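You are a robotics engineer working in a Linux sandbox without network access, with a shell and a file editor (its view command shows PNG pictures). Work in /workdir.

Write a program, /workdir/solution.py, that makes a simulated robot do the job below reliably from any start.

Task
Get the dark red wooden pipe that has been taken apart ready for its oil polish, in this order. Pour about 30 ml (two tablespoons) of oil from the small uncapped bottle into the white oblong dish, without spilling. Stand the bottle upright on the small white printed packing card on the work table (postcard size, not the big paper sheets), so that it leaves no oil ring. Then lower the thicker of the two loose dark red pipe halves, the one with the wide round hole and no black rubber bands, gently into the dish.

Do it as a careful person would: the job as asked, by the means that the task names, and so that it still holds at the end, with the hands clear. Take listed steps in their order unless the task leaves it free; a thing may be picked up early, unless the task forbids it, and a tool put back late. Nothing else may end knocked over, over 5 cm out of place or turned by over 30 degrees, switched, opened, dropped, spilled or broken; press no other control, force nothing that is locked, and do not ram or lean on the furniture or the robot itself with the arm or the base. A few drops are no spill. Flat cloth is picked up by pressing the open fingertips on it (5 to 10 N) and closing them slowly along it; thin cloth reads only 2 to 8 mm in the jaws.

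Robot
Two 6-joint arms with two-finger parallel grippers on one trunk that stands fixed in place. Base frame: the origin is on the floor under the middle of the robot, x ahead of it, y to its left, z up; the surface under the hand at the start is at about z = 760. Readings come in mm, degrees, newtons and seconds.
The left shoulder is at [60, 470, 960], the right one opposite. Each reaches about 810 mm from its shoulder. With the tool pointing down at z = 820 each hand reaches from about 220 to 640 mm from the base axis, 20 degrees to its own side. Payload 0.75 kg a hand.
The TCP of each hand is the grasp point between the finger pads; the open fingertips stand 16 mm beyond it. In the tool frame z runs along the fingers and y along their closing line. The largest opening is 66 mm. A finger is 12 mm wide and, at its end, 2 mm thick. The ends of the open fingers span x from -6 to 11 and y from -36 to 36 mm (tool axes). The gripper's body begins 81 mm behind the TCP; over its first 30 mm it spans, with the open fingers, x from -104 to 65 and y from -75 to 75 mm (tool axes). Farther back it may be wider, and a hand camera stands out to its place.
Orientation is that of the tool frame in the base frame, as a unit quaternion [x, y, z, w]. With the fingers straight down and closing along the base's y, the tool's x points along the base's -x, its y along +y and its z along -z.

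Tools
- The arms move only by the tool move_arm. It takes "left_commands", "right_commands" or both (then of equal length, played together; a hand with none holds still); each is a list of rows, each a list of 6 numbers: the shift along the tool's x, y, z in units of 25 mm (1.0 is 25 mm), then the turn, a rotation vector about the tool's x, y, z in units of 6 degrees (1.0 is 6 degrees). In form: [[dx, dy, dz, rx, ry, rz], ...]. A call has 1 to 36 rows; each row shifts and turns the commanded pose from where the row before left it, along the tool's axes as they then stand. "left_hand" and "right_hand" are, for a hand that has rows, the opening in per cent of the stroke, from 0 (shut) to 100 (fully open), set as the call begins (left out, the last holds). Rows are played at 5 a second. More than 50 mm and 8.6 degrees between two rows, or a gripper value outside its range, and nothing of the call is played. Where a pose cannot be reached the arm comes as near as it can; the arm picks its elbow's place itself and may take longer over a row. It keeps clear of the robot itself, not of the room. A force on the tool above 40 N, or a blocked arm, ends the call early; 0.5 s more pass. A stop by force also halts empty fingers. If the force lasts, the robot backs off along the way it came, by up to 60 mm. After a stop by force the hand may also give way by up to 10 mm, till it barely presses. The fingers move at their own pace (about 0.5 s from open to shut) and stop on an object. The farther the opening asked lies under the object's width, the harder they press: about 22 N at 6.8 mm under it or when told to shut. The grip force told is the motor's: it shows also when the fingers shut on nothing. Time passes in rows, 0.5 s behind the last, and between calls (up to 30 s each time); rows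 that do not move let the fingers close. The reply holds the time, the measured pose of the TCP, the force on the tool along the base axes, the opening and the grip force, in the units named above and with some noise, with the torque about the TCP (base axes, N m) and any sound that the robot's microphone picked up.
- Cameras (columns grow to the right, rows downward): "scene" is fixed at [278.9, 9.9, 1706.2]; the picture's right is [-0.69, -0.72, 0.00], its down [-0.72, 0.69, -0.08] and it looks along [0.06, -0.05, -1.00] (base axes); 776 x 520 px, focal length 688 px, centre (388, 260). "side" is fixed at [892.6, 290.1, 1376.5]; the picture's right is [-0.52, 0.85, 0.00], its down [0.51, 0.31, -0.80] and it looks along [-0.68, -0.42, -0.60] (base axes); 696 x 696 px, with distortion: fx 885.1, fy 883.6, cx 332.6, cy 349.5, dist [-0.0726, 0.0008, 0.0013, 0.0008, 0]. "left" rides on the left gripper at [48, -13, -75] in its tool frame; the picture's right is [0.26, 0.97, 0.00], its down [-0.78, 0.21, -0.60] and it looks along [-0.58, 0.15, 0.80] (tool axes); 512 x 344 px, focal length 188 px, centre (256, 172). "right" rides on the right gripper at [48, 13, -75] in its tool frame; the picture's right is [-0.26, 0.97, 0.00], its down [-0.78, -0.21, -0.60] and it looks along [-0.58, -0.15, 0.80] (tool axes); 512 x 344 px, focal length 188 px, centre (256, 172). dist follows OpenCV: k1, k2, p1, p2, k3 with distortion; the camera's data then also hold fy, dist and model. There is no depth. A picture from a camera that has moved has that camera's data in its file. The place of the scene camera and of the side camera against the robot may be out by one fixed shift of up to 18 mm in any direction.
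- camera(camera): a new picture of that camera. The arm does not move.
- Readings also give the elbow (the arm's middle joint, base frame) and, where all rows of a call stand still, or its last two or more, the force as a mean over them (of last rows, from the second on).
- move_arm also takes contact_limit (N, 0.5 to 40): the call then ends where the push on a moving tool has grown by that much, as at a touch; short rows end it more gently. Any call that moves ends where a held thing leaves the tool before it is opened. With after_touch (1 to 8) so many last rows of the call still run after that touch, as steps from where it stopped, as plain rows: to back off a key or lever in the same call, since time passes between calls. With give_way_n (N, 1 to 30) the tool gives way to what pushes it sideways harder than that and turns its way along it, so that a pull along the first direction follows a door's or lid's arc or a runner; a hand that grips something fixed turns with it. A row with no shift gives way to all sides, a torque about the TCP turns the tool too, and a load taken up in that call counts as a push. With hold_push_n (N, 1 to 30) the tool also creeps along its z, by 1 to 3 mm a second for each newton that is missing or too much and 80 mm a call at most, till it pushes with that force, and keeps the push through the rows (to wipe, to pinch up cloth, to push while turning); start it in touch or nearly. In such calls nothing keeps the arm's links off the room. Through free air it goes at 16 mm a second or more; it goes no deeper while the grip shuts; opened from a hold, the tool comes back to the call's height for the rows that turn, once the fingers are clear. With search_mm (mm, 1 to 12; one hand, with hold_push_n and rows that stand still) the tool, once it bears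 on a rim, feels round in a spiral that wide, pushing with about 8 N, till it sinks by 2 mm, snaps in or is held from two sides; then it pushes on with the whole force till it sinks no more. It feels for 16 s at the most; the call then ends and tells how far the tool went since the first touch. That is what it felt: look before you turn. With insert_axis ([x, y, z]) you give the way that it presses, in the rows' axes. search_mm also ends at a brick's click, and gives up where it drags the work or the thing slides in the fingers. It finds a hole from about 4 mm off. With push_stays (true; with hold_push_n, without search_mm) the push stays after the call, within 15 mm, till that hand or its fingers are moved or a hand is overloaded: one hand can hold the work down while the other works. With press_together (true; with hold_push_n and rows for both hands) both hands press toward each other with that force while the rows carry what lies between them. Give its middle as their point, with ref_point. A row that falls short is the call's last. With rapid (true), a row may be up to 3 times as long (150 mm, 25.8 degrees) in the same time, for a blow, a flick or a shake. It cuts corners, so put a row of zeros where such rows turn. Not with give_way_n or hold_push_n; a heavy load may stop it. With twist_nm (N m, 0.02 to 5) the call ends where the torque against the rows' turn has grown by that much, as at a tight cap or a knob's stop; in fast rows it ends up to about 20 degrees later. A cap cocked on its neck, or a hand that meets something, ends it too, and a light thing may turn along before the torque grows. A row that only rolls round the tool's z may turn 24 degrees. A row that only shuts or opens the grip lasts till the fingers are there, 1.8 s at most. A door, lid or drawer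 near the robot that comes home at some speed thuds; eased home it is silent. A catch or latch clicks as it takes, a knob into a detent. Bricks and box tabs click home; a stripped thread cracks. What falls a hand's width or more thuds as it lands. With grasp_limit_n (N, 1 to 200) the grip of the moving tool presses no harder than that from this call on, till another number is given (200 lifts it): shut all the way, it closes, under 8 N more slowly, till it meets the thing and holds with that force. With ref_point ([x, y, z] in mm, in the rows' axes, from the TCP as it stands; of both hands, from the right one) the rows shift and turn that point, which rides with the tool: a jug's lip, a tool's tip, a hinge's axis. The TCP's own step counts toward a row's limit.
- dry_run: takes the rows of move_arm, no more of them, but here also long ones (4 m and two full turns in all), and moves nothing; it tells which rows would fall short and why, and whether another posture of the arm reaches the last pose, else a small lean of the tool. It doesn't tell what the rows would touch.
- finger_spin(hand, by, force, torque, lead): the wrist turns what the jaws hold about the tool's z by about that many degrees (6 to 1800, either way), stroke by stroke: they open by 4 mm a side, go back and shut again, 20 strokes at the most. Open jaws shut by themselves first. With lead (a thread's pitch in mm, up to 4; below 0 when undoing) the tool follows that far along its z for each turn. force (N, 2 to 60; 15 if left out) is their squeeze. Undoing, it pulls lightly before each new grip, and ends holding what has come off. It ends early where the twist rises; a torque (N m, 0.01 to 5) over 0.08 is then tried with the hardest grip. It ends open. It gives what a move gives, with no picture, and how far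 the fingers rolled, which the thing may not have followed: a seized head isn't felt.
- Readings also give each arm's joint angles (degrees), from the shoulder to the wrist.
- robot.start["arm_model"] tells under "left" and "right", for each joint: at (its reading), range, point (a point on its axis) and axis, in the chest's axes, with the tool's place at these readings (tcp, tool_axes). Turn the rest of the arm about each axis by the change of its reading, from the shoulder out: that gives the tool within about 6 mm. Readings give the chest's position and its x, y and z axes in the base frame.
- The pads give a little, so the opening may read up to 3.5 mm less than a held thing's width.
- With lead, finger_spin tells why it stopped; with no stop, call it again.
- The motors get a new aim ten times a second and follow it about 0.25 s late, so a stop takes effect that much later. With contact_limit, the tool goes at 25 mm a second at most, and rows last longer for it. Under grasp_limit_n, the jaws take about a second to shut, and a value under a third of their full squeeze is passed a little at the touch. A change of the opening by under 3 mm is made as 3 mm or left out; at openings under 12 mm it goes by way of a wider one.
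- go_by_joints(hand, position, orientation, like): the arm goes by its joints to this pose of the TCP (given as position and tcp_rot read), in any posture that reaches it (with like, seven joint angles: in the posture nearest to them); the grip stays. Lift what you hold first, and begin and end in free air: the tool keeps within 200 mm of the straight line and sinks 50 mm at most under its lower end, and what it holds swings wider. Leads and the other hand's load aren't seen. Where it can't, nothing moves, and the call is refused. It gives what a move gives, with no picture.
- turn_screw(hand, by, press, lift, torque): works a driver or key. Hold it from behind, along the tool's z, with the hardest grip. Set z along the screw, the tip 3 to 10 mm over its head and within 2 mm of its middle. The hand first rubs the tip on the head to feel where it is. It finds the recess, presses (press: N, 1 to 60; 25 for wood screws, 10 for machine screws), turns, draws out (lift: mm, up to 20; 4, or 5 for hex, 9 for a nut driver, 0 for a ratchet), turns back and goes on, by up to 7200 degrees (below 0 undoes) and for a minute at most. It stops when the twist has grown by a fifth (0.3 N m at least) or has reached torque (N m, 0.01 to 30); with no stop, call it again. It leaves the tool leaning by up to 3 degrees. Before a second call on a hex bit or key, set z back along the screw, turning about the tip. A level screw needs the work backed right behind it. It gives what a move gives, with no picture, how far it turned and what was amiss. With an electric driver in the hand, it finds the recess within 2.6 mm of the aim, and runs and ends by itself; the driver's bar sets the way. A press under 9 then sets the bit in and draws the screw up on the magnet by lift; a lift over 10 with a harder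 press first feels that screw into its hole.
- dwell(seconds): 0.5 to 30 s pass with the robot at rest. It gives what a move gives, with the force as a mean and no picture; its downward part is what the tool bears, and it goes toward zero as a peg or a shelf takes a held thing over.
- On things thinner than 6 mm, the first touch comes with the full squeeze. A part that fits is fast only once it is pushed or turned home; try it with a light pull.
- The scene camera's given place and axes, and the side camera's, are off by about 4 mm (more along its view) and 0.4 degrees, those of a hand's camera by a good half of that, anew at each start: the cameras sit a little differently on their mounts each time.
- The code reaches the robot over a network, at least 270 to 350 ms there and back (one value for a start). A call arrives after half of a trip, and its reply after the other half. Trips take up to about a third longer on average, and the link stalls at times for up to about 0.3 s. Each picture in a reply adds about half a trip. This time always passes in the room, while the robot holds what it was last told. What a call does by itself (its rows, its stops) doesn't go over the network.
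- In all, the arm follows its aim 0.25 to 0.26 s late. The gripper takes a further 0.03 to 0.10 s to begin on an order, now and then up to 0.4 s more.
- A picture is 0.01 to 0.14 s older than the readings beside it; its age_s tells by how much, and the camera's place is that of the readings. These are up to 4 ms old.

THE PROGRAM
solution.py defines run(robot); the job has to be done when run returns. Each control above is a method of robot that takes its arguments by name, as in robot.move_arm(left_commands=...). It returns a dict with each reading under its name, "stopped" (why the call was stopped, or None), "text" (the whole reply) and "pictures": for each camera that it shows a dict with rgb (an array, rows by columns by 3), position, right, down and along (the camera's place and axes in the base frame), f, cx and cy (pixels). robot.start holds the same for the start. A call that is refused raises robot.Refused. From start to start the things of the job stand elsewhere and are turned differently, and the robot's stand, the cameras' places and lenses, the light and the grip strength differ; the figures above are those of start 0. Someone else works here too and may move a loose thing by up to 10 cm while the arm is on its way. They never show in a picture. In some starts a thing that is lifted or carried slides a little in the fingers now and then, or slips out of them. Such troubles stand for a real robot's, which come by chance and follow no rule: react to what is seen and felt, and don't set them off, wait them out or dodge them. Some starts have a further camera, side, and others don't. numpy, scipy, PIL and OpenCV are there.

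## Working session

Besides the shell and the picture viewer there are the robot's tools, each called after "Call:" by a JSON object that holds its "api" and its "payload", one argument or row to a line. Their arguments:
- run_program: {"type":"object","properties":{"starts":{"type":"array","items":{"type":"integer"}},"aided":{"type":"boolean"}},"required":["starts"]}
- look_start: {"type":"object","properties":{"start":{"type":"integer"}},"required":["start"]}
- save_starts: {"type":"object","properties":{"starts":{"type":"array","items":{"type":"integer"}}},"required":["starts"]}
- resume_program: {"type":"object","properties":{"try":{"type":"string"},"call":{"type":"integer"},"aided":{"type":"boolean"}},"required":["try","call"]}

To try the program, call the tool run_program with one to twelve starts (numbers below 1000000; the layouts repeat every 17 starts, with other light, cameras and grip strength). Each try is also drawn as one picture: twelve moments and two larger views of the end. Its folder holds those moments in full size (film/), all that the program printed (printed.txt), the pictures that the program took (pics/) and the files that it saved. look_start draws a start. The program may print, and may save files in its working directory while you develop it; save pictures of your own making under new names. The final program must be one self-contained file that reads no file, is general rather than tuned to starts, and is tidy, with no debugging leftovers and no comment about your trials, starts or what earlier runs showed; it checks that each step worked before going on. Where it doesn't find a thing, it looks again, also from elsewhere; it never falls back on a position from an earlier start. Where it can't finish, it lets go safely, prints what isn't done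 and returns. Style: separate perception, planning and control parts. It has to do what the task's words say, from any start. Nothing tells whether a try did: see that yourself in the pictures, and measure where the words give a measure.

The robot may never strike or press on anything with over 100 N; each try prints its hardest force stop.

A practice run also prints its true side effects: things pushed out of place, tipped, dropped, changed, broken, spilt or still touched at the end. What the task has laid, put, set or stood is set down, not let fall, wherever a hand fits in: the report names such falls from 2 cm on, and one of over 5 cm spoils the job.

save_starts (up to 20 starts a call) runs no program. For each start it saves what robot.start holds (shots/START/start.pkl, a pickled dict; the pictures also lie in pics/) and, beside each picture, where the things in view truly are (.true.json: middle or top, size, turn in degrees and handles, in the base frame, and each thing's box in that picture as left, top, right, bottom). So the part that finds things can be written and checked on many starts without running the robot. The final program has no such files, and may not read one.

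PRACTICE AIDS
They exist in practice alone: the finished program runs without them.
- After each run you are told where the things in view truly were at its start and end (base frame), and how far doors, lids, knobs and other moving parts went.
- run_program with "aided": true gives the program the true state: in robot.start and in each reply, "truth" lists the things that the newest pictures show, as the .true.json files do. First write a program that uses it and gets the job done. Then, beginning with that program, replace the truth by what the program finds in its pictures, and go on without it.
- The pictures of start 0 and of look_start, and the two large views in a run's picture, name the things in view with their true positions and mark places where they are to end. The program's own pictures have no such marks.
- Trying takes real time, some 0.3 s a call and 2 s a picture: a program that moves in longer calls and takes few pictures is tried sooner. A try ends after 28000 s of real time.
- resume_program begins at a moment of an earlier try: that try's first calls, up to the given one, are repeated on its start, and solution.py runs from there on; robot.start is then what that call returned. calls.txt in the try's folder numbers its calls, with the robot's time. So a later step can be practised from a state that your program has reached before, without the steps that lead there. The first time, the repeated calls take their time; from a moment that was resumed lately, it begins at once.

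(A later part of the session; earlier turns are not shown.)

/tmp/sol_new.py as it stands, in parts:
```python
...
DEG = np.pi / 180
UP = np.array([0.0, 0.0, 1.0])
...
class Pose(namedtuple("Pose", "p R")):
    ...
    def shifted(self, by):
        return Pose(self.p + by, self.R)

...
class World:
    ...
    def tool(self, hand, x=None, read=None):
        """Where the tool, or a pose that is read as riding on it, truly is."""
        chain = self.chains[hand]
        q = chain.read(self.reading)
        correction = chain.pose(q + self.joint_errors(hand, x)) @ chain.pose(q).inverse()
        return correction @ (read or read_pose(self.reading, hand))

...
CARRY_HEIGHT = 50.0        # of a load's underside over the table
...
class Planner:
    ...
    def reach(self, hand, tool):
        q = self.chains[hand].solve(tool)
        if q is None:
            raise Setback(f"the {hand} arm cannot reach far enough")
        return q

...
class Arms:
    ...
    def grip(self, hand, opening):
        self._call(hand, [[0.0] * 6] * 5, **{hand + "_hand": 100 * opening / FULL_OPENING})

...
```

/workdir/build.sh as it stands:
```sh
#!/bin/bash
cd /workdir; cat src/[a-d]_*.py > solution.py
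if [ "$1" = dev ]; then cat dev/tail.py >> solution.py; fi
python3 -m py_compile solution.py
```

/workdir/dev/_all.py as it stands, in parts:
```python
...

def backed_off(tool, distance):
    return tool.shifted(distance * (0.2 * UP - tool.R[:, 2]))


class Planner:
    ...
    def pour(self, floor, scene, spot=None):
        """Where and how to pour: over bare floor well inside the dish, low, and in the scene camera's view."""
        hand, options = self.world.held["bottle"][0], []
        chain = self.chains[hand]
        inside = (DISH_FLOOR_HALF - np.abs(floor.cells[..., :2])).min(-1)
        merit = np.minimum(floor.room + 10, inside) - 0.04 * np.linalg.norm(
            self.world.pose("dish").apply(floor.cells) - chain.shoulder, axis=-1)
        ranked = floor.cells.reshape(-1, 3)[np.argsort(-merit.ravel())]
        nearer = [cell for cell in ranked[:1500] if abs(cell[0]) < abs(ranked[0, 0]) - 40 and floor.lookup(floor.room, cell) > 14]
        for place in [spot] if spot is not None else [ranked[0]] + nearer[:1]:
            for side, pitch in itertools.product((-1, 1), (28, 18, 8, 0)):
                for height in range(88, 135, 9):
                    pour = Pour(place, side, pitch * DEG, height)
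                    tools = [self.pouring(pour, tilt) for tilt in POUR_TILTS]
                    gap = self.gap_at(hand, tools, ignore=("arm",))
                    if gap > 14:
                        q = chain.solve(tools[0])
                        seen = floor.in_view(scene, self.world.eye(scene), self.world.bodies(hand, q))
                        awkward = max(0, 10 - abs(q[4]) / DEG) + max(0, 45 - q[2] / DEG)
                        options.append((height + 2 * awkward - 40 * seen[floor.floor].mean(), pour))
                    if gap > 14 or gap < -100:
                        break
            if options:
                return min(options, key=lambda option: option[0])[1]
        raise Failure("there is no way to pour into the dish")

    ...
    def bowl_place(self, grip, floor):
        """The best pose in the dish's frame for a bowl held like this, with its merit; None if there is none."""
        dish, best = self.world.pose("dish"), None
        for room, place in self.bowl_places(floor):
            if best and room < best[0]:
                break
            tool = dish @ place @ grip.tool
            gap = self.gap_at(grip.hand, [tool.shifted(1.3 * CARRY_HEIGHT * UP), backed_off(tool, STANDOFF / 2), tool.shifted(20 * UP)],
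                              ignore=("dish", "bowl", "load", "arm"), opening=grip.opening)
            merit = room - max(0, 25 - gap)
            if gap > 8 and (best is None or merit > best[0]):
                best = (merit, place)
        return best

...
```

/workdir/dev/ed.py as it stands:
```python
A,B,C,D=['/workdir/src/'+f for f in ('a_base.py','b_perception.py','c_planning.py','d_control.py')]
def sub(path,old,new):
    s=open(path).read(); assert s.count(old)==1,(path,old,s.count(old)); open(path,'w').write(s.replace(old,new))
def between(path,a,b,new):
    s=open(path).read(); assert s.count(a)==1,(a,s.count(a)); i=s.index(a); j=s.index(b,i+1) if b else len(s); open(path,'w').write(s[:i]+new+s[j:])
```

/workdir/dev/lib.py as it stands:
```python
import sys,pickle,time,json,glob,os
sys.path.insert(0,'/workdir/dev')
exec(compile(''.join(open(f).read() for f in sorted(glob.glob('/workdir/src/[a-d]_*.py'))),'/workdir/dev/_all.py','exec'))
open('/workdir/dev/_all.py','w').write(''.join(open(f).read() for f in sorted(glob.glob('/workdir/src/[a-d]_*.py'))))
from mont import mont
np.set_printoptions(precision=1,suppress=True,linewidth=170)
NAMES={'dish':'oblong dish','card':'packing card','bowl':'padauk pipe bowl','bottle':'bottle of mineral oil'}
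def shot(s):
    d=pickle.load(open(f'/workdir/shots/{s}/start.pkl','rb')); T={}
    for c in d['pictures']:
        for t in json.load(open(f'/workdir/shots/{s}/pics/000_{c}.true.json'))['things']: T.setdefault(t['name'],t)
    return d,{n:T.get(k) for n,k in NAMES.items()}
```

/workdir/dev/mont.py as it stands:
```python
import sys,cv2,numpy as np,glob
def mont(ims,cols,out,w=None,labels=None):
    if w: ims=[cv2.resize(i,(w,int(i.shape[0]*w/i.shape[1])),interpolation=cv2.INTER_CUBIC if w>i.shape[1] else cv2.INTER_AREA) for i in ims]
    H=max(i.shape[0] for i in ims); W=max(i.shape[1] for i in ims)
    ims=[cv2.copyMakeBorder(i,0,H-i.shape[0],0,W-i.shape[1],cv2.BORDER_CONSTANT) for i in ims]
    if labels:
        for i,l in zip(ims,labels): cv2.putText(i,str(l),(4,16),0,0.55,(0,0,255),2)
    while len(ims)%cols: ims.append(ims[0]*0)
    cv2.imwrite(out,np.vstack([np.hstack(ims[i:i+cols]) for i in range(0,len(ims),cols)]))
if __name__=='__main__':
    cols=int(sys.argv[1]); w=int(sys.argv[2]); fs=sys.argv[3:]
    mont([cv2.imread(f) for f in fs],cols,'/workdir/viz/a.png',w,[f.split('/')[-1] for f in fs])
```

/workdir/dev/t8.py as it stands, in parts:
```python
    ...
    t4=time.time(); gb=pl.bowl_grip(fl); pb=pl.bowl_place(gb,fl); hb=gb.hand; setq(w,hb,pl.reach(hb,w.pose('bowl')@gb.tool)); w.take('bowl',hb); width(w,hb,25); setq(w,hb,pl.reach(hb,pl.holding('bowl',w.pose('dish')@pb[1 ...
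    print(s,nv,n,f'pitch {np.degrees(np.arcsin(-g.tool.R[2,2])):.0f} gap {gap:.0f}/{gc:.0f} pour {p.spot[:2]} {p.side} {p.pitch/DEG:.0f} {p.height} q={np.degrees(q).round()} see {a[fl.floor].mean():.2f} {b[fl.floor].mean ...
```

```bash
cd /workdir/dev; cat > e60.py <<'EOF'
from ed import *
sub(C,'''def backed_off(tool, distance):''','''def stretch(q):
    """By how many degrees the elbow is straighter than is good: a stretched arm feels its own friction as a push."""
    return max(0, 50 - q[2] / DEG)


def backed_off(tool, distance):''')
sub(C,'''awkward = max(0, 10 - abs(q[4]) / DEG) + max(0, 45 - q[2] / DEG)''','''awkward = max(0, 10 - abs(q[4]) / DEG) + stretch(q)''')
sub(C,'''            merit = room - max(0, 25 - gap)
            if gap > 8 and (best is None or merit > best[0]):
                best = (merit, place)
''','''            if gap > 8:
                merit = room - max(0, 25 - gap) - 0.5 * stretch(self.reach(grip.hand, tool.shifted(1.3 * CARRY_HEIGHT * UP)))
                best = (merit, place) if best is None or merit > best[0] else best
''')
EOF
python3 e60.py; cd ..; ./build.sh dev; cd dev; sed -i 's/{pb\[0\]:.0f} {pb\[1\].p\[:2\]} times/{pb[0]:.0f} {pb[1].p[:2]} elbow {w.joints(hb)[2]\/DEG:.0f} room {[round(r) for r,pp in pl.bowl_places(fl) if np.allclose(pp.p,pb[1].p) and np.allclose(pp.R,pb[1].R)]} times/' t8.py; nproc; (for s in 102 103 104 105 106 107 108 109 110 111 112 113 114 115 116 117 118; do echo $s; done) | xargs -P 4 -n 1 python3 t8.py 2>&1 | grep -v "^    " | sort | cut -c1-260
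```

```text
2
102 [4, 3, 5, 5] [1, 1, 1, 1, 1, 1, 1] pitch 30 gap 31/31 pour [-61.  -4.] -1 18 88 q=[ 42.  52.  78.   0. -22. -95.] see 0.44 0.69 0.77 bowl left 0.41 10 [-65.  -4.] elbow 59 room [10] times 3 2 1 20
103 [4, 3, 5, 5] [1, 1, 1, 1, 1, 1, 1] pitch 30 gap 25/31 pour [-7. -6.] -1 28 88 q=[  55.   54.   66.   -0.   -2. -101.] see 0.41 0.72 0.73 bowl left 0.00 10 [-65.  -8.] elbow 97 room [10] times 3 4 1 10
104 [4, 3, 5, 5] [1, 1, 1, 1, 1, 1, 1] pitch 30 gap 27/31 pour [-7. -6.] 1 18 88 q=[ 63.  58.  65.  -0. -14.  95.] see 0.07 0.37 0.38 bowl left 0.00 10 [-65.  -8.] elbow 91 room [10] times 3 3 1 9
105 [4, 3, 5, 5] [1, 1, 1, 1, 1, 1, 1] pitch 30 gap 31/31 pour [-7. -6.] -1 18 106 q=[ 47.  54.  70.   0. -16. -95.] see 0.41 0.72 0.73 bowl left 0.00 10 [-65.  -8.] elbow 65 room [10] times 3 4 1 9
106 [4, 3, 5, 5] [1, 1, 1, 1, 1, 1, 1] pitch 30 gap 31/31 pour [-61.  -4.] 1 18 97 q=[ 67.  54.  73.  -0. -19.  95.] see 0.30 0.15 0.44 bowl left 0.00 10 [-65.  -8.] elbow 90 room [10] times 4 3 1 9
107 [4, 3, 5, 5] [1, 1, 1, 1, 1, 1, 1] pitch 30 gap 29/31 pour [-61.  -4.] 1 18 88 q=[ 63.  59.  63.  -0. -13.  95.] see 0.40 0.16 0.46 bowl left 0.00 10 [-65.  -8.] elbow 79 room [10] times 3 2 1 9
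108 [4, 3, 5, 5] [1, 1, 1, 1, 1, 1, 1] pitch 30 gap 31/31 pour [-61.  -4.] -1 28 88 q=[  56.   53.   68.   -0.   -3. -101.] see 0.23 0.68 0.69 bowl left 0.00 10 [-65.  -8.] elbow 90 room [10] times 4 3 1 9
109 [4, 3, 5, 5] [1, 1, 1, 1, 1, 1, 1] pitch 30 gap 24/31 pour [-7. -6.] 1 18 88 q=[ 57.  56.  69.  -0. -17.  95.] see 0.37 0.37 0.56 bowl left 0.00 10 [-65.  -8.] elbow 67 room [10] times 3 3 1 10
110 [4, 3, 5, 5] [1, 1, 1, 1, 1, 1, 1] pitch 30 gap 31/31 pour [-61.  -4.] 1 18 97 q=[68. 63. 54. -0. -8. 95.] see 0.05 0.17 0.22 bowl left 0.00 10 [-65.  -8.] elbow 100 room [10] times 4 1 1 10
111 [4, 3, 5, 5] [1, 1, 2, 1, 1, 1, 1] pitch 30 gap 31/31 pour [-61.  -4.] -1 18 88 q=[ 45.  42.  99.   0. -33. -95.] see 0.46 0.71 0.73 bowl left 0.21 9 [-31. -12.] elbow 49 room [10] times 3 2 1 17
112 [4, 3, 5, 5] [1, 1, 1, 1, 1, 1, 1] pitch 30 gap 31/31 pour [-61.  -4.] -1 18 88 q=[ 47.  51.  79.   0. -22. -95.] see 0.59 0.68 0.78 bowl left 0.00 10 [-31. -12.] elbow 57 room [10] times 3 2 2 10
113 [4, 3, 5, 5] [1, 1, 1, 1, 1, 1, 1] pitch 30 gap 31/31 pour [-61.  -4.] -1 18 88 q=[ 50.  45.  93.   0. -30. -95.] see 0.60 0.68 0.77 bowl left 0.00 10 [-65.  -4.] elbow 52 room [10] times 4 2 2 11
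114 [4, 3, 5, 5] [1, 1, 1, 1, 1, 1, 1] pitch 30 gap 31/31 pour [-61.  -4.] 1 18 97 q=[ 67.  54.  73.  -0. -18.  95.] see 0.42 0.15 0.48 bowl left 0.00 10 [-65.  -8.] elbow 90 room [10] times 4 3 1 10
115 [4, 4, 5, 5] [1, 1, 2, 1, 1, 1, 1] pitch 30 gap 27/31 pour [-61.  -4.] -1 28 88 q=[  50.   50.   74.   -0.   -6. -101.] see 0.14 0.69 0.70 bowl left 0.00 10 [-65.  -8.] elbow 67 room [10] times 3 3 1 9
116 [4, 3, 5, 5] [1, 1, 1, 1, 1, 1, 1] pitch 30 gap 28/31 pour [-61.  -4.] -1 18 88 q=[ 48.  46.  90.   0. -28. -95.] see 0.45 0.68 0.71 bowl left 0.00 10 [-31. -12.] elbow 59 room [10] times 4 3 2 8
117 [4, 3, 5, 5] [1, 1, 1, 1, 1, 1, 1] pitch 30 gap 21/31 pour [-7. -6.] 1 18 106 q=[ 63.  55.  68.  -0. -15.  95.] see 0.33 0.57 0.69 bowl left 0.00 10 [-65.  -8.] elbow 92 room [10] times 4 4 1 5
118 [4, 3, 5, 5] [1, 1, 1, 1, 1, 1, 1] pitch 30 gap 29/31 pour [-7. -6.] 1 18 88 q=[ 63.  58.  65.  -0. -14.  95.] see 0.31 0.38 0.53 bowl left 0.00 10 [-65.  -8.] elbow 89 room [10] times 3 2 1 4
```

Call:
{"api": "run_program", "payload": {
  "starts": [241,262,266,270]
}}

```text
start 241: the program ran to its end; ended at 302 s after 179 calls; force stops 0; side effects: none; picture: runs/024_start241/film.png
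truly, at the start (base frame, mm): bottle of mineral oil middle [395.0, -150.0, 821.0], turned -90.0 degrees; oblong dish middle [485.0, 60.0, 768.0], turned -90.0 degrees; packing card middle [515.0, -160.0, 761.0], turned -90.0 degrees; padauk pipe bowl middle [360.0, 40.0, 777.0], turned -90.0 degrees; pat of beeswax middle [472.0, -22.0, 768.0], turned -127.0 degrees; padauk pipe stem middle [507.0, 26.0, 775.0], turned 84.0 degrees; blue polishing cloth middle [537.0, 82.0, 772.0], its own corners [[508.0, 103.0, 767.0], [517.0, 55.0, 770.0], [563.0, 63.0, 764.0], [558.0, 111.0, 767.0]], 94% lying open; lid middle [540.0, -300.0, 767.0], turned -90.0 degrees
truly, at the end (base frame, mm): bottle of mineral oil middle [515.0, -162.0, 823.0], turned -103.0 degrees; oblong dish middle [485.0, 60.0, 768.0], turned -90.0 degrees; packing card middle [515.0, -160.0, 761.0], turned -90.0 degrees; padauk pipe bowl middle [481.0, 129.0, 782.0], turned 150.0 degrees; lid middle [540.0, -300.0, 767.0], turned -90.0 degrees
Trying again, as the bottle slid in the fingers.
The dish holds about 30 ml of oil.
The job is done.

start 262: the program ran to its end; ended at 238 s after 143 calls; force stops 0; side effects: none; picture: runs/024_start262/film.png
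truly, at the start (base frame, mm): bottle of mineral oil middle [384.0, -52.0, 821.0], turned 130.0 degrees; oblong dish middle [485.0, 60.0, 768.0], turned -90.0 degrees; packing card middle [482.0, -154.0, 761.0], turned -17.0 degrees; padauk pipe bowl middle [358.0, 128.0, 777.0], turned 108.0 degrees; padauk pipe stem middle [507.0, 25.0, 775.0], turned 84.0 degrees; blue polishing cloth middle [537.0, 82.0, 772.0], its own corners [[508.0, 103.0, 767.0], [517.0, 55.0, 770.0], [563.0, 63.0, 764.0], [558.0, 111.0, 767.0]], 94% lying open; pat of beeswax middle [472.0, -22.0, 768.0], turned -127.0 degrees; lid middle [540.0, -300.0, 767.0], turned -90.0 degrees; bloodwood pipe stem middle [679.0, 187.0, 794.0], turned -27.0 degrees; rubber ring middle [680.0, 170.0, 785.0]; bloodwood pipe bowl middle [679.0, 187.0, 778.0], turned -27.0 degrees
truly, at the end (base frame, mm): bottle of mineral oil middle [484.0, -155.0, 823.0], turned 114.0 degrees; oblong dish middle [485.0, 60.0, 768.0], turned -90.0 degrees; packing card middle [482.0, -154.0, 761.0], turned -17.0 degrees; padauk pipe bowl middle [475.0, 126.0, 782.0], turned 165.0 degrees; lid middle [540.0, -300.0, 767.0], turned -90.0 degrees
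The dish holds about 31 ml of oil.
The job is done.

start 266: the program ran to its end; ended at 251 s after 148 calls; force stops 0; side effects: none; picture: runs/024_start266/film.png
truly, at the start (base frame, mm): bottle of mineral oil middle [285.0, -69.0, 821.0], turned -159.0 degrees; oblong dish middle [403.0, 95.0, 768.0], turned 86.0 degrees; packing card middle [399.0, -117.0, 761.0], turned -5.0 degrees; padauk pipe bowl middle [260.0, 40.0, 777.0], turned -90.0 degrees; padauk pipe stem middle [384.0, 131.0, 775.0], turned -100.0 degrees; pat of beeswax middle [421.0, 176.0, 768.0], turned 49.0 degrees; blue polishing cloth middle [349.0, 76.0, 772.0], its own corners [[377.0, 53.0, 767.0], [372.0, 102.0, 770.0], [325.0, 97.0, 764.0], [327.0, 49.0, 767.0]], 94% lying open; bloodwood pipe stem middle [579.0, 187.0, 794.0], turned -27.0 degrees; bloodwood pipe bowl middle [579.0, 187.0, 778.0], turned -27.0 degrees; lid middle [440.0, -300.0, 767.0], turned -90.0 degrees; walnut pipe stem middle [641.0, 163.0, 795.0], turned -35.0 degrees; walnut pipe bowl middle [641.0, 163.0, 779.0], turned -35.0 degrees; order list middle [656.0, 218.0, 761.0], its own corners [[510.0, 317.0, 760.0], [524.0, 102.0, 761.0], [802.0, 120.0, 760.0], [788.0, 335.0, 760.0]], 100% lying open; maple pipe stem middle [686.0, 145.0, 794.0], turned -28.0 degrees; paper towel middle [615.0, -15.0, 760.0], its own corners [[475.0, 235.0, 761.0], [475.0, -265.0, 762.0], [755.0, -265.0, 763.0], [755.0, 235.0, 760.0]], 100% lying open; rubber ring middle [686.0, 127.0, 785.0]
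truly, at the end (base frame, mm): bottle of mineral oil middle [398.0, -119.0, 823.0], turned 151.0 degrees; oblong dish middle [403.0, 95.0, 768.0], turned 86.0 degrees; packing card middle [399.0, -117.0, 761.0], turned -5.0 degrees; padauk pipe bowl middle [405.0, 28.0, 782.0], turned -34.0 degrees; lid middle [440.0, -300.0, 767.0], turned -90.0 degrees; pat of beeswax middle [421.0, 176.0, 768.0], turned 49.0 degrees; padauk pipe stem middle [384.0, 131.0, 775.0], turned -100.0 degrees; bar of buffing compound middle [620.0, -440.0, 771.0], turned -76.0 degrees; lid middle [635.0, -325.0, 780.0], turned -78.0 degrees; bloodwood pipe stem middle [579.0, 187.0, 794.0], turned -27.0 degrees; tin of paste wax middle [635.0, -325.0, 770.0], turned -78.0 degrees; left eye shield of the buffer middle [752.0, -450.0, 954.0], turned to -0.0 degrees (shut 0.0, open 95.0); bloodwood pipe bowl middle [579.0, 187.0, 778.0], turned -27.0 degrees; rubber ring middle [580.0, 170.0, 785.0]; blue polishing cloth middle [350.0, 76.0, 771.0], its own corners [[377.0, 53.0, 766.0], [371.0, 102.0, 766.0], [327.0, 97.0, 764.0], [328.0, 49.0, 767.0]], 91% lying open; yellow rag middle [601.0, -586.0, 762.0], its own corners [[531.0, -532.0, 762.0], [546.0, -654.0, 761.0], [667.0, -635.0, 765.0], [649.0, -517.0, 763.0]], 95% lying open
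truly, parts that move: left eye shield of the buffer turns from 0 (shut) to 95 (open) degrees: -0 at the start, -0 to -0 on the way, -0 at the end
The dish holds about 30 ml of oil.
The job is done.

start 270: the program ran to its end; ended at 234 s after 149 calls; force stops 0; side effects: none; picture: runs/024_start270/film.png
truly, at the start (base frame, mm): bottle of mineral oil middle [328.0, -99.0, 821.0], turned 62.0 degrees; oblong dish middle [426.0, 106.0, 768.0], turned -87.0 degrees; packing card middle [439.0, -102.0, 761.0], turned 100.0 degrees; padauk pipe bowl middle [302.0, 130.0, 777.0], turned 68.0 degrees; padauk pipe stem middle [449.0, 72.0, 775.0], turned 86.0 degrees; blue polishing cloth middle [477.0, 131.0, 772.0], its own corners [[447.0, 150.0, 767.0], [458.0, 103.0, 770.0], [503.0, 112.0, 764.0], [497.0, 160.0, 767.0]], 94% lying open; pat of beeswax middle [417.0, 24.0, 768.0], turned -125.0 degrees; lid middle [490.0, -250.0, 767.0], turned -90.0 degrees; bloodwood pipe stem middle [629.0, 237.0, 794.0], turned -27.0 degrees
truly, at the end (base frame, mm): bottle of mineral oil middle [436.0, -103.0, 823.0], turned 40.0 degrees; oblong dish middle [426.0, 106.0, 768.0], turned -87.0 degrees; packing card middle [439.0, -102.0, 761.0], turned 100.0 degrees; padauk pipe bowl middle [418.0, 170.0, 782.0], turned 139.0 degrees; lid middle [490.0, -250.0, 767.0], turned -90.0 degrees; blue polishing cloth middle [477.0, 131.0, 771.0], its own corners [[447.0, 150.0, 766.0], [459.0, 103.0, 766.0], [502.0, 113.0, 764.0], [495.0, 161.0, 767.0]], 91% lying open; bloodwood pipe bowl middle [629.0, 237.0, 778.0], turned -27.0 degrees; bar of buffing compound middle [670.0, -390.0, 771.0], turned -76.0 degrees; padauk pipe stem middle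 [449.0, 72.0, 775.0], turned 86.0 degrees
The dish holds about 31 ml of oil.
The job is done.
```

```bash
cd /workdir; for r in 241 262 266 270; do echo == $r; grep "^oil\|^roll\|^amounts\|tilt=[789]" runs/024_start$r/dbg.txt | sed 's/ tint=.*//; s/p=\[.*tilt/tilt/' | tr '\n' ' ' | sed 's/nudge/\nnudge/g; s/roll/\nroll/g' | cut -c1-150; echo; done; cat dev/level2.py dev/level.py dev/t41.py
```

```text
== 241
oil: [0. 0.] 
nudge: r t=147.2 tilt=70.2 oil: [0.  2.3] 
nudge: r t=149.8 tilt=72.0 oil: [0. 0.] amounts: [0. 0.] 
nudge: r t=152.3 tilt=74.1 oil: [0. 0.] amounts: [0. 0.] 
nudge: r t=154.7 tilt=75.8 oil: [0. 0.] amounts: [0. 0.] 
nudge: r t=157.5 tilt=78.1 oil: [0. 0.] amounts: [0. 0.] 
nudge: r t=159.9 tilt=80.1 oil: [0. 0.] amounts: [0. 0.] 
nudge: r t=162.4 tilt=81.9 oil: [0. 0.] amounts: [0. 0.] 
nudge: r t=164.9 tilt=84.1 oil: [2.2 2.2] amounts: [1.8 6. ] 
roll: t=167.4 -1.05 -> 0 tilt=85.0 oil: [6.2 6.3] amounts: [6.3 7.3] 
roll: t=169.9 -0.71 -> 0 tilt=85.5 oil: [9.7 9.8] amounts: [10.   5.7] 
roll: t=172.3 -1.15 -> 0 tilt=86.3 oil: [12.4 12.6] amounts: [13.   6.1] 
roll: t=174.8 -1.04 -> 0 tilt=87.4 oil: [15.7 15.8] amounts: [17.   7.2] 
roll: t=177.3 -0.73 -> 0 tilt=88.1 oil: [19.2 19.2] amounts: [21.1  6.7] 
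roll: t=179.7 -0.89 -> 0 tilt=88.5 oil: [22.6 22.7] amounts: [24.6  5.1] 
roll: t=182.2 -0.90 -> 0 tilt=89.2 oil: [26.1 26.3] amounts: [27.7  5.5] oil: [31.5 31.5] 

== 262
oil: [0. 0.] 
nudge: r t=88.4 tilt=70.1 oil: [0. 0.] 
nudge: r t=91.1 tilt=72.1 oil: [0. 0.] amounts: [0. 0.] 
nudge: r t=94.1 tilt=74.0 oil: [0. 0.] amounts: [0. 0.] 
nudge: r t=96.7 tilt=75.7 oil: [0. 0.] amounts: [0. 0.] 
nudge: r t=99.5 tilt=78.2 oil: [0. 0.] amounts: [0. 0.] 
nudge: r t=102.1 tilt=80.0 oil: [0. 0.] amounts: [0. 0.] 
nudge: r t=104.7 tilt=81.8 oil: [2. 2.] amounts: [1.3 4.2] 
roll: t=107.4 1.46 -> 0 tilt=83.3 oil: [6.7 6.8] amounts: [6.7 9. ] 
roll: t=110.1 0.25 -> 0 tilt=83.4 oil: [10.8 10.9] amounts: [11.   4.8] 
roll: t=112.9 1.31 -> 0 tilt=84.5 oil: [13.6 13.9] amounts: [14.3  6.5] 
roll: t=115.5 0.90 -> 0 tilt=85.3 oil: [16.8 17.1] amounts: [18.3  6.6] 
roll: t=118.0 0.87 -> 0 tilt=86.1 oil: [19.6 20. ] amounts: [22.2  6.2] 
roll: t=120.5 0.97 -> 0 tilt=86.8 oil: [22.8 23.2] amounts: [25.8  5.9] 
roll: t=123.3 0.33 -> 0 tilt=87.0 oil: [26.9 27. ] amounts: [29.1  4. ] oil: [32.7 32.7] 

== 266
oil: [0. 0.] 
nudge: r t=95.2 tilt=70.2 oil: [0. 0.] 
nudge: r t=98.0 tilt=72.0 oil: [0. 0.] amounts: [0. 0.] 
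nudge: r t=100.8 tilt=74.0 oil: [0. 0.] amounts: [0. 0.] 
nudge: r t=103.6 tilt=76.1 oil: [0. 0.] amounts: [0. 0.] 
nudge: r t=106.3 tilt=77.7 oil: [0. 0.] amounts: [0. 0.] 
nudge: r t=109.3 tilt=80.2 oil: [0. 0.] amounts: [0. 0.] 
nudge: r t=112.0 tilt=81.8 oil: [0. 0.] amounts: [0. 0.] 
nudge: r t=114.8 tilt=84.1 oil: [2.8 2.8] amounts: [2.3 7.6] 
roll: t=117.6 -0.62 -> 0 tilt=84.8 oil: [8.9 9. ] amounts: [8.5 7.1] 
roll: t=120.4 -0.73 -> 0 tilt=85.1 oil: [12.4 12.5] amounts: [12.5  4.7] 
roll: t=123.1 -1.35 -> 0 tilt=86.4 oil: [15.7 15.7] amounts: [16.1  7.2] 
roll: t=125.9 -0.73 -> 0 tilt=87.1 oil: [17.8 17.9] amounts: [20.5  6.2] 
roll: t=128.7 -0.97 -> 0 tilt=87.8 oil: [19.1 19.3] amounts: [24.4  5.9] 
roll: t=131.4 -0.69 -> 0 tilt=88.4 oil: [21.3 21.5] amounts: [27.9  5.2] oil: [27.8 28. ] 

== 270
oil: [0. 0.] 
nudge: r t=87.2 tilt=70.3 oil: [0.  0.8] 
nudge: r t=89.6 tilt=71.8 oil: [0. 0.] amounts: [0. 0.] 
nudge: r t=92.4 tilt=74.2 oil: [0. 0.] amounts: [0. 0.] 
nudge: r t=94.9 tilt=76.0 oil: [0. 0.] amounts: [0. 0.] 
nudge: r t=97.2 tilt=78.0 oil: [0. 0.] amounts: [0. 0.] 
nudge: r t=99.7 tilt=79.8 oil: [0. 0.] amounts: [0. 0.] 
nudge: r t=102.3 tilt=82.2 oil: [0. 0.] amounts: [0. 0.] 
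nudge: r t=104.6 tilt=83.5 oil: [0. 0.] amounts: [0. 0.] 
nudge: r t=107.3 tilt=86.3 oil: [0.3 0.3] amounts: [0.  0.1] 
nudge: r t=109.7 tilt=87.7 oil: [2.9 2.9] amounts: [2.6 5.9] 
roll: t=112.1 -1.16 -> 0 tilt=88.8 oil: [7.5 7.6] amounts: [7.2 7.8] 
roll: t=114.5 -0.64 -> 0 tilt=89.2 oil: [10.6 10.7] amounts: [10.9  5.6] 
roll: t=117.0 -1.27 -> 0 tilt=90.0 oil: [13.2 13.4] amounts: [14.1  6. ] 
roll: t=119.4 -1.14 -> 0 tilt=91.2 oil: [16.2 16.4] amounts: [18.   7.7] 
roll: t=121.9 -0.66 -> 0 tilt=91.5 oil: [20.  20.1] amounts: [22.   5.5] 
roll: t=124.3 -1.31 -> 0 tilt=92.2 oil: [23.4 23.5] amounts: [25.2  5.4] 
roll: t=126.7 -0.72 -> 0 tilt=92.9 oil: [26.4 26.4] amounts: [28.4  5.8] oil: [33.3 33.3] 

"""replays runs and stores, for each picture of the upright held bottle, the eye in the bottle's frame"""
from replay import *
instrument(open('/dev/null','w')); old=World.follow
for run in sys.argv[1:]:
    L=[]
    def follow(s,p,name):
        r=old(s,p,name)
        if name=='bottle' and s.pose(name).R[2,2]>.998: e=s.pose(name).inverse()@s.eye(p); L.append((p.n,(e.p,e.R),True))
        return r
    World.follow=follow
    f=Fake(run); j=Job(f)
    try: j.attempt(j.survey); j.attempt(j.pour_oil); j.attempt(j.stand_bottle)
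    except End: pass
    L.append((L[0][0],L[0][1],False)); L.append((L[-2][0],L[-2][1],False))
    pickle.dump(L,open(glob.glob(f'/workdir/runs/{run}*')[0]+'/levels.pkl','wb')); print(run,[l[0] for l in L],flush=True)
"""unrolled wall of the held bottle before and after the pour"""
from lib import *
ims={}
for d in sorted(sum((glob.glob(f'/workdir/runs/{r}*') for r in sys.argv[1:]),[])):
    if not os.path.exists(d+'/levels.pkl'): continue
    st,rec=pickle.load(open(d+'/log.pkl','rb')); L=pickle.load(open(d+'/levels.pkl','rb')); best=[]
    def view(l):
        m,k,r=rec[l[0]-1]; data=r['pictures'][k['camera']]; p=Picture(k['camera'],data); eye=Pose(*l[1])
        def grid(a,h): a=bearing(eye.p)+a; return p.project(eye,np.stack(np.broadcast_arrays(21.4*np.cos(a)[None],21.4*np.sin(a)[None],h[:,None]),-1)).astype(np.float32)
        a=np.linspace(-1.2,1.2,25); y=np.nan_to_num(p.sample('yellowness',grid(a,np.arange(24,29.)))).mean(0)>.6
        return y.sum(),(np.clip(np.median(a[y]),-.8,.8) if y.any() else 0),data,grid,eye
    own=view([l for l in L if not l[2]][0])[0]<5
    pair=[l for l in L if l[2]==own]
    for l in (pair[0],pair[-1]):
        _,mid,data,grid,eye=view(l)
        im=cv2.remap(np.ascontiguousarray(data['rgb'][:,:,::-1]),grid(mid+np.linspace(-.6,.6,130),np.arange(72,15,-.125)),None,cv2.INTER_CUBIC)
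        im=np.ascontiguousarray(np.clip(im*1.2,0,255).astype(np.uint8))
        for z in range(20,70,5): y=int((72-z)*8); cv2.line(im,(20,y),(130,y),(255,0,0)) if z%10==0 else cv2.line(im,(55,y),(75,y),(255,0,0)); cv2.putText(im,str(z),(1,y+4),0,.4,(255,0,0))
        ims[d.split('start')[1]+f' e{eye.p[2]:.0f} #{l[0]}']=im
mont(list(ims.values()),min(14,len(ims)),'/workdir/viz/a.png',None,list(ims))
"""crops of the bottle in the watcher's picture just before each roll / the righting"""
from replay import *
ims=[];lab=[]
for run in sys.argv[2:]:
  for d in sorted(glob.glob(f'/workdir/runs/{run}*')):
    name=d.split('/')[-1]
    try: st,rec=records(name)
    except Exception: continue
    idx=[i for i in range(3,len(rec)-1) if rec[i][0]=='camera' and rec[i][1]['camera']!='scene' and rec[i-1][0]=='camera' and rec[i-2][0]=='dwell' and rec[i+1][0]=='move_arm']
    sel=idx[:1] if sys.argv[1]=='first' else idx[1:] if sys.argv[1]=='later' else idx
    for i in sel:
        m,k,r=rec[i]; cam=k['camera']; P=r['pictures'][cam]; rd=rec[i-2][2]
        p=np.array(rd[OTHER[cam]+'_position'])-np.array(P['position'])
        u=P['cx']+P['f']*(p@P['right'])/(p@P['along']); v=P['cy']+P['f']*(p@P['down'])/(p@P['along'])
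        h=int(P['f']*95/(p@P['along'])); im=cv2.copyMakeBorder(np.ascontiguousarray(P['rgb'][:,:,::-1]),400,400,400,400,0)
        u,v=int(np.clip(u,0,512))+400,int(np.clip(v,0,344))+400; h=min(abs(h),200)
        ims.append(cv2.resize(im[v-h:v+h,u-h:u+h],(300,300),interpolation=cv2.INTER_CUBIC)); lab.append(f'{name[-3:]} #{i+1}')
print(len(ims))
mont(ims,6,'/workdir/viz/a.png',300,lab)
```

```bash
cd /workdir/dev; python3 level2.py 024_start262 024_start266 024_start270 && python3 level.py 024
```

```text
The dish holds about 31 ml of oil.
024_start262 [31, 33, 39, 41, 88, 96, 97, 99, 31, 99]
The dish holds about 30 ml of oil.
024_start266 [31, 33, 39, 41, 89, 96, 97, 99, 31, 99]
The dish holds about 31 ml of oil.
DIVERGED at 114 camera scene vs move_arm None
024_start270 [31, 33, 39, 41, 97, 104, 105, 107, 31, 107]
```

View /workdir/viz/a.png

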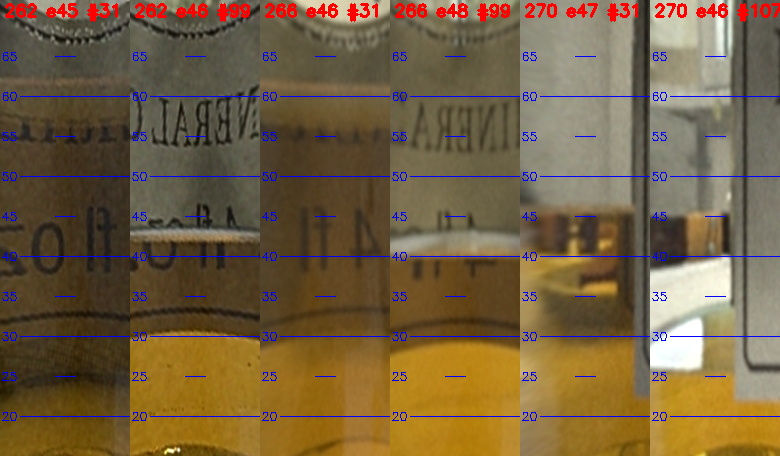

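```bash
cd /workdir; grep -v "^oil\|^nudge\|^roll" runs/018_start247/dbg.txt | grep -n -B8 -A6 "bowlX" | cut -c1-200 | head -40; cat dev/t15.py dev/t40.py dev/replay.py
```

```text
108-observe: #126 right bowl. dish. card+[ 465.1 -164.4] off=[-0.6 -0.1  0.1  0.2  0.9  2.4] z=761.4
109-grip: right 66.0 w=65.9 g=0.0
110-follow: 4 r t=208.1 p=[ 397.6 -213.2  121. ] lack=[ 0.7  0.1 -0.9] 0.4d q=[ 37.  10. 142.   1. -32.  -0.] F=[8.9, 8.0, -10.1] w=65.9
111-follow: 1 r t=213.2 p=[ 340.2 -398.7  300.3] lack=[-0.2 -0.8  1.2] 0.6d q=[ 14. -13. 104.   0.  89.  -1.] F=[1.4, 1.8, -7.9] w=65.9
112-observe: #137 scene bowl+[310.7  37.2] dish+[419.7  40.1] card+[ 465.2 -164.2] bottle+[ 467.  -164.6] z=761.4
113-observe: #138 scene bowl+[310.8  37.2] dish+[419.7  40.1] card+[ 465.3 -164.2] bottle+[ 467.  -164.6] z=761.4
114-bowl_grip: left z [  0.   0. -10.] gap 7 [4.2s]
115-follow: 1 l t=223.2 p=[311.6  47.4 144.7] lack=[-0.7 -1.2  0.7] 0.7d q=[ 59.  31.  75.  -0.  74. -31.] F=[-8.0, 13.8, -0.5] w=65.9
116:observe: #140 scene bowlX dish+[419.8  40.1] card+[ 465.3 -164.1] bottle+[ 467.  -164.6] z=761.4
117-follow: 1 l t=227.9 p=[339.8 398.4 298.5] lack=[0.2 1.1 2.9] 0.9d q=[ 14. -13. 105.   1.  89.  -1.] F=[11.5, -4.8, 3.9] w=65.9
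118-observe: #142 scene dish+[419.8  40. ] card+[ 465.3 -164.2] bottle+[ 467.1 -164.6] z=761.4
119-discover: bowl scene True [2.0s]
120-observe: #144 scene dish+[419.8  40. ] card+[ 465.4 -164.2] bottle+[ 467.1 -164.6] bowl+[310.8  37.1] z=761.4
121-bowl_grip: left z [  0.   0. -10.] gap 7 [4.8s]
122-follow: 1 l t=240.9 p=[310.6  47.9 144.9] lack=[ 0.3 -1.8  0.5] 0.5d q=[ 59.  31.  75.  -0.  74. -31.] F=[-7.8, 15.2, -0.1] w=65.9
123:observe: #146 scene dish+[419.8  40. ] card+[ 465.4 -164.2] bottle+[ 467.1 -164.6] bowlX z=761.4
124-observe: #147 left dish. card. bottle+[ 467.  -164.6] bowl+[310.6  37. ] off=[-0.5 -0.3  0.4  0.8 -0.1  2.7] z=761.4
125-follow: 2 l t=245.1 p=[310.5  46.6  84.7] lack=[ 0.2 -0.6  0.7] 0.3d q=[ 59.  35.  80.  -0.  65. -31.] F=[1.6, -2.9, 6.8] w=65.9
126-grip: left 47.0 w=47.0 g=0.0
127-observe: #150 scene dish+[419.6  40. ] card+[ 465.1 -164.2] bottle+[ 467.  -164.6] bowl. z=761.4
128-observe: #151 left dish. card. bottle. bowl+[310.5  37. ] off=[-0.6 -0.3  0.4  0.8 -0.2  2.7] z=761.2
129-follow: 2 l t=251.2 p=[310.2  46.9  38.7] lack=[ 0.3 -0.9  1. ] 0.4d q=[ 59.  39.  82.  -0.  59. -31.] F=[0.4, -0.6, 5.3] w=47.0
from replay import *
run=sys.argv[1]; want=list(map(int,sys.argv[2:]))
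st,rec=records(run)
ims=[]
for n in want:
    m,k,r=rec[n-1]; ims.append(cv2.resize(np.ascontiguousarray(r['pictures'][k['camera']]['rgb'][:,:,::-1]),None,fx=2,fy=2,interpolation=cv2.INTER_CUBIC))
mont(ims,2,'/workdir/viz/a.png',900,want)
from replay import *
run=sys.argv[1]; box=list(map(int,sys.argv[2].split(','))); want=list(map(int,sys.argv[3:]))
st,rec=records(run)
ims=[]
for n in want:
    m,k,r=rec[n-1]; im=np.ascontiguousarray(r['pictures'][k['camera']]['rgb'][box[1]:box[3],box[0]:box[2],::-1])
    s=600/im.shape[1]
    ims.append(cv2.resize(im,None,fx=s,fy=s,interpolation=cv2.INTER_CUBIC))
mont(ims,3,'/workdir/viz/a.png',600,want)
"""replay a recorded run; draws the fit of the pictures whose call numbers are given"""
from lib import *
import lib
exec(open('/workdir/dev/tail.py').read().split('def run(robot)')[0])
class End(BaseException): pass
class Fake:
    class Refused(Exception): pass
    def __init__(s,run,stop=1e9):
        s.start,s.rec=pickle.load(open(glob.glob(f'/workdir/runs/{run}*/log.pkl')[0],'rb')); s.log=[]; s.stop=stop
    def __getattr__(s,n):
        def f(**k):
            if len(s.log)>=min(s.stop,len(s.rec)): raise End()
            m,kk,r=s.rec[len(s.log)]
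            if m!=n or k.get('camera')!=kk.get('camera'): print('DIVERGED at',len(s.log)+1,n,k.get('camera'),'vs',m,kk.get('camera')); raise End()
            s.log.append(0); return r
        return f
def overlay(w,pic,rgb,z=2,names=None):
    im=cv2.resize(np.ascontiguousarray(rgb[:,:,::-1]),None,fx=z,fy=z,interpolation=cv2.INTER_CUBIC); eye=w.eye(pic)
    for n in names or SHAPES:
        if not w.knows(n): continue
        pose=w.pose(n); hid=pic.shadow(eye,w.screens(pic.camera,n))
        for e in SHAPES[n](pose.inverse().apply(eye.p)):
            e=e._replace(points=pose.apply(e.points),along=e.along@pose.R.T,outward=e.outward@pose.R.T); px=pic.project(eye,e.points)
            nr,sc,s,pl=pic.edge_peaks(eye,e,3); ok=((s>.25)&(np.abs(pl)<1.3*np.maximum(1,.7*sc)[:,None])).any(1)
            for u,g,h in zip(px,ok,pic.sample(hid,px)):
                if h==h: cv2.circle(im,tuple(np.rint((u+.5)*z*8-4).astype(int)),9,(255,120,0) if h>.5 else (0,200,0) if g else (0,0,255),-1,cv2.LINE_AA,3)
    return im
def records(run): return pickle.load(open(glob.glob(f'/workdir/runs/{run}*/log.pkl')[0],'rb'))
if __name__=='__main__':
    want=list(map(int,sys.argv[2:])); f=Fake(sys.argv[1],max(want)); ims={}
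    instrument(open('/tmp/replay.txt','w')); old=World.observe
    def observe(s,p,names,**k):
        r=old(s,p,names,**k)
        if getattr(p,'n',0) in want: ims[p.n]=overlay(s,p,f.rec[p.n-1][2]['pictures'][p.camera]['rgb'])
        return r
    World.observe=observe
    try: Job(f).do()
    except End: pass
    mont(list(ims.values()),2,'/workdir/viz/a.png',900,list(ims))
```

View /workdir/runs/024_start241/film.png

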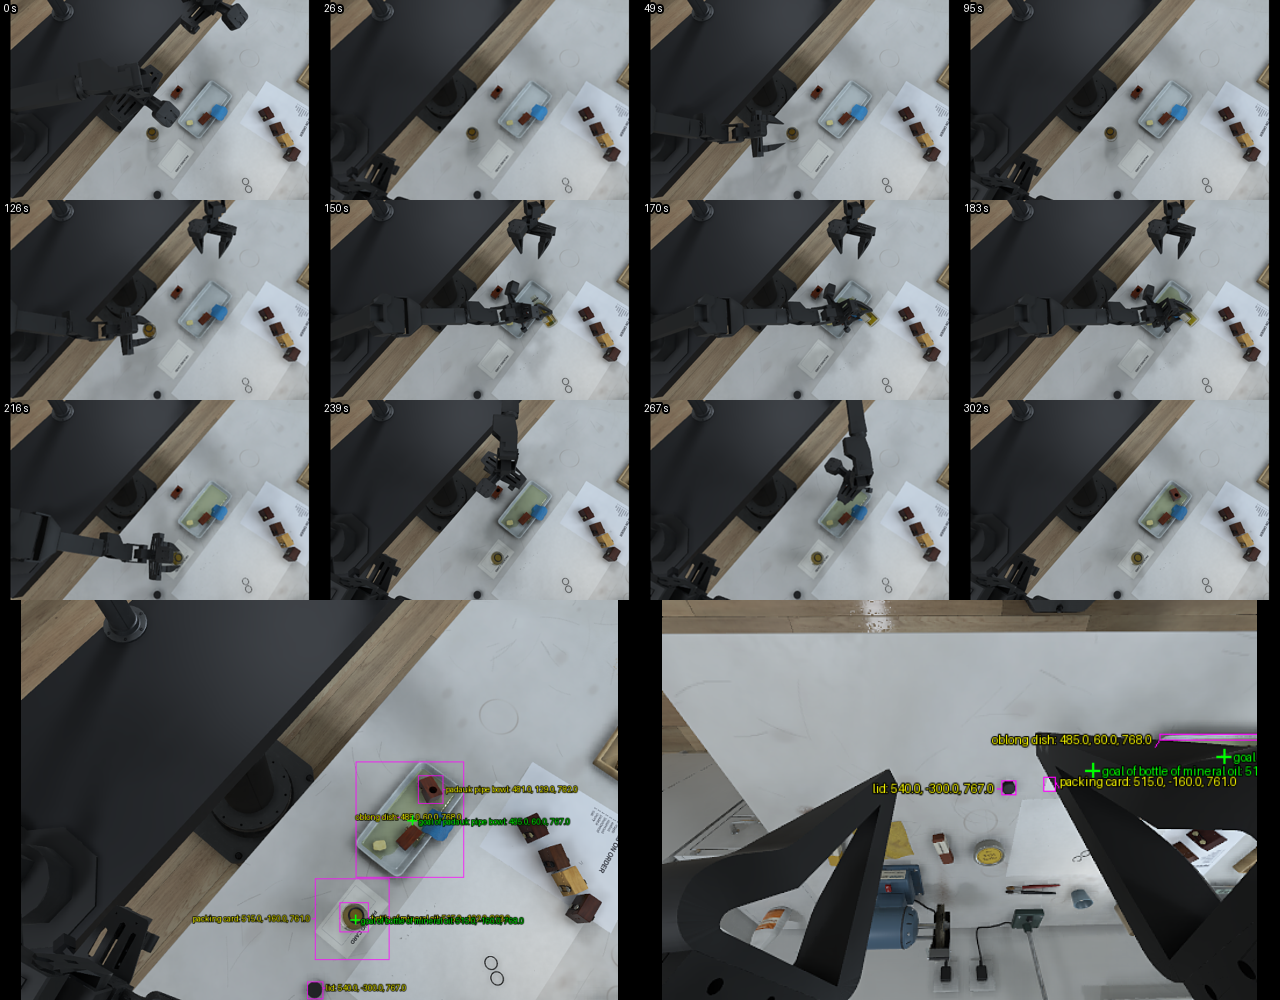

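```bash
cd /workdir/dev; cat lib.py | head -30; cat /tmp/src_018/[a-d]_*.py > /tmp/sol018.py; ls /tmp/src_018
```

```text
import sys,pickle,time,json,glob,os
sys.path.insert(0,'/workdir/dev')
exec(compile(''.join(open(f).read() for f in sorted(glob.glob('/workdir/src/[a-d]_*.py'))),'/workdir/dev/_all.py','exec'))
open('/workdir/dev/_all.py','w').write(''.join(open(f).read() for f in sorted(glob.glob('/workdir/src/[a-d]_*.py'))))
from mont import mont
np.set_printoptions(precision=1,suppress=True,linewidth=170)
NAMES={'dish':'oblong dish','card':'packing card','bowl':'padauk pipe bowl','bottle':'bottle of mineral oil'}
def shot(s):
    d=pickle.load(open(f'/workdir/shots/{s}/start.pkl','rb')); T={}
    for c in d['pictures']:
        for t in json.load(open(f'/workdir/shots/{s}/pics/000_{c}.true.json'))['things']: T.setdefault(t['name'],t)
    return d,{n:T.get(k) for n,k in NAMES.items()}
a_base.py
b_perception.py
c_planning.py
d_control.py
```

```bash
cd /workdir/dev; sed -i "s#glob.glob('/workdir/src/\[a-d\]_\*.py')#glob.glob(os.environ.get('SRC','/workdir/src')+'/[a-d]_*.py')#g" lib.py; sed "s/wrap(Stream.*//; s/wrap(Arms,'roll'.*//" tail.py > /tmp/tail018.py; sed "s#/workdir/dev/tail.py#/tmp/tail018.py#" replay.py > replay018.py; SRC=/tmp/src_018 python3 replay018.py 018_start247 140 147
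```

```text
The dish holds about 29 ml of oil.
Trying again, as the bowl is not seen where it was.
```

View /workdir/viz/a.png

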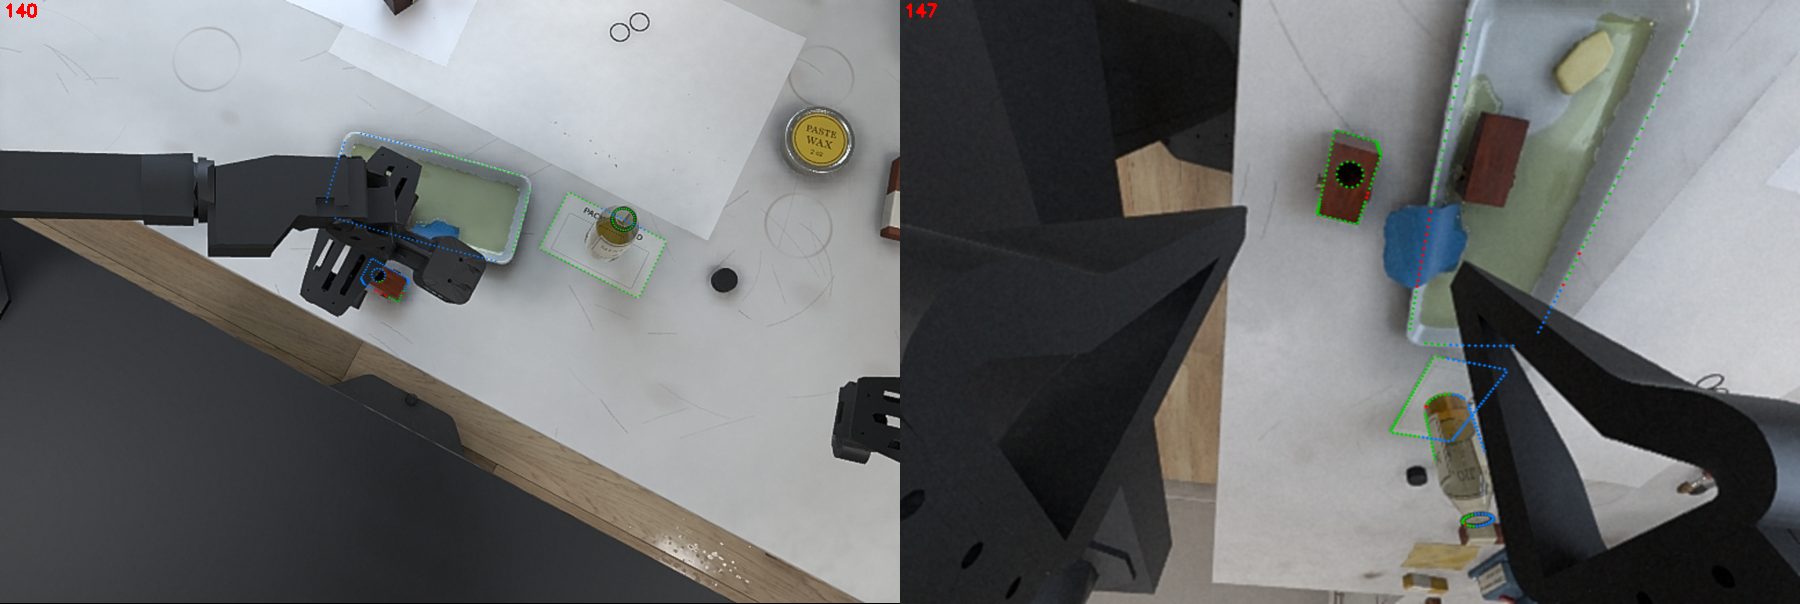

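```bash
cd /workdir/dev; ls -t | head -80 | tr '\n' ' '; grep -l "shift\|perturb\|inject" *.py | head -30; ls ../runs | tr '\n' ' '; cat ../runs/*/printed.txt | grep -v "dish holds\|job is done" | sort | uniq -c | sort -rn | head -20
```

```text
_all.py replay018.py lib.py t8.py e60.py flow3.py tail.py e40.py flow2.py flow.py exp_tpl.py t42.py exp.sh t41.py t40.py e32.py t33.py t32.py t31.py t30.py level2.py e31.py e30.py e6.py t24.py t23.py e5.py t20.py t22.py t21.py t19.py level.py show.py e4.py t12.py t18.py dose.py e3.py e2.py t17.py t16.py t15.py t14.py calib.py ed.py t13.py t11.py t10.py t9.py replay.py t7.py t6.py t5.py t4.py held.pkl __pycache__ h.py t3.py poses.pkl t2.py t1.py per.py geo.py crop.py mont.py kin.py _all.py
e2.py
e60.py
exp_tpl.py
t30.py
t8.py
002_start0 003_start0 004_start0 004_start15 004_start5 005_start0 006_start0 007_start0 008_start2 009_start1 009_start3 009_start7 010_start2 010_start7 011_start17 011_start18 011_start21 011_start22 011_start26 011_start33 012_start19 012_start20 012_start23 012_start24 012_start29 012_start39 016_start207 016_start208 016_start210 016_start212 016_start213 016_start214 016_start215 016_start216 016_start217 016_start218 016_start219 016_start220 017_start221 017_start222 017_start223 017_start226 017_start228 017_start230 017_start231 017_start232 017_start234 017_start235 017_start236 017_start237 018_start238 018_start241 018_start242 018_start244 018_start246 018_start247 018_start248 018_start249 018_start250 018_start251 018_start254 018_start256 019_start241 020_start241 021_start246 022_start246 023_start241 024_start241 024_start262 024_start266 024_start270      12 Trying again, as the fingers did not close on the bowl.
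      8 Trying again, as the card is no longer where it was.
      7 right_grip_width: 66.1
      7 left_grip_width: 66.1
      7 chest position: [-0.1, 0.0, 960.0]
      7 Trying again, as the dish is no longer where it was.
      7 Trying again, as the bottle slid in the fingers.
      6 chest axes: [[1.0, 0.0, 0.0], [0.0, 1.0, 0.0], [0.0, 0.0, 1.0]]
      6 Trying again, as the bottle slipped out of the fingers.
      5 right_grip_force: 0.0
      5 right joints allow a turn about the tool's z of: [130.0, -210.0]
      5 left_elbow: [116.2, 374.0, 1245.0]
      4 left_grip_force: 0.0
      3 right_elbow: [167.9, -369.0, 1227.9]
      3 left_tcp_rot: [0.0, 1.0, 0.004, -0.004]
      3 Stopped, as the fingers did not close on the bowl. Not done: lower the pipe bowl into the dish.
      2 right_tcp_rot: [-0.002, 1.0, -0.001, 0.0]
      2 right_tcp_rot: [-0.001, 1.0, -0.002, -0.002]
      2 right_grip_force: 0.1
      2 right_elbow: [167.1, -370.0, 1228.2]
```

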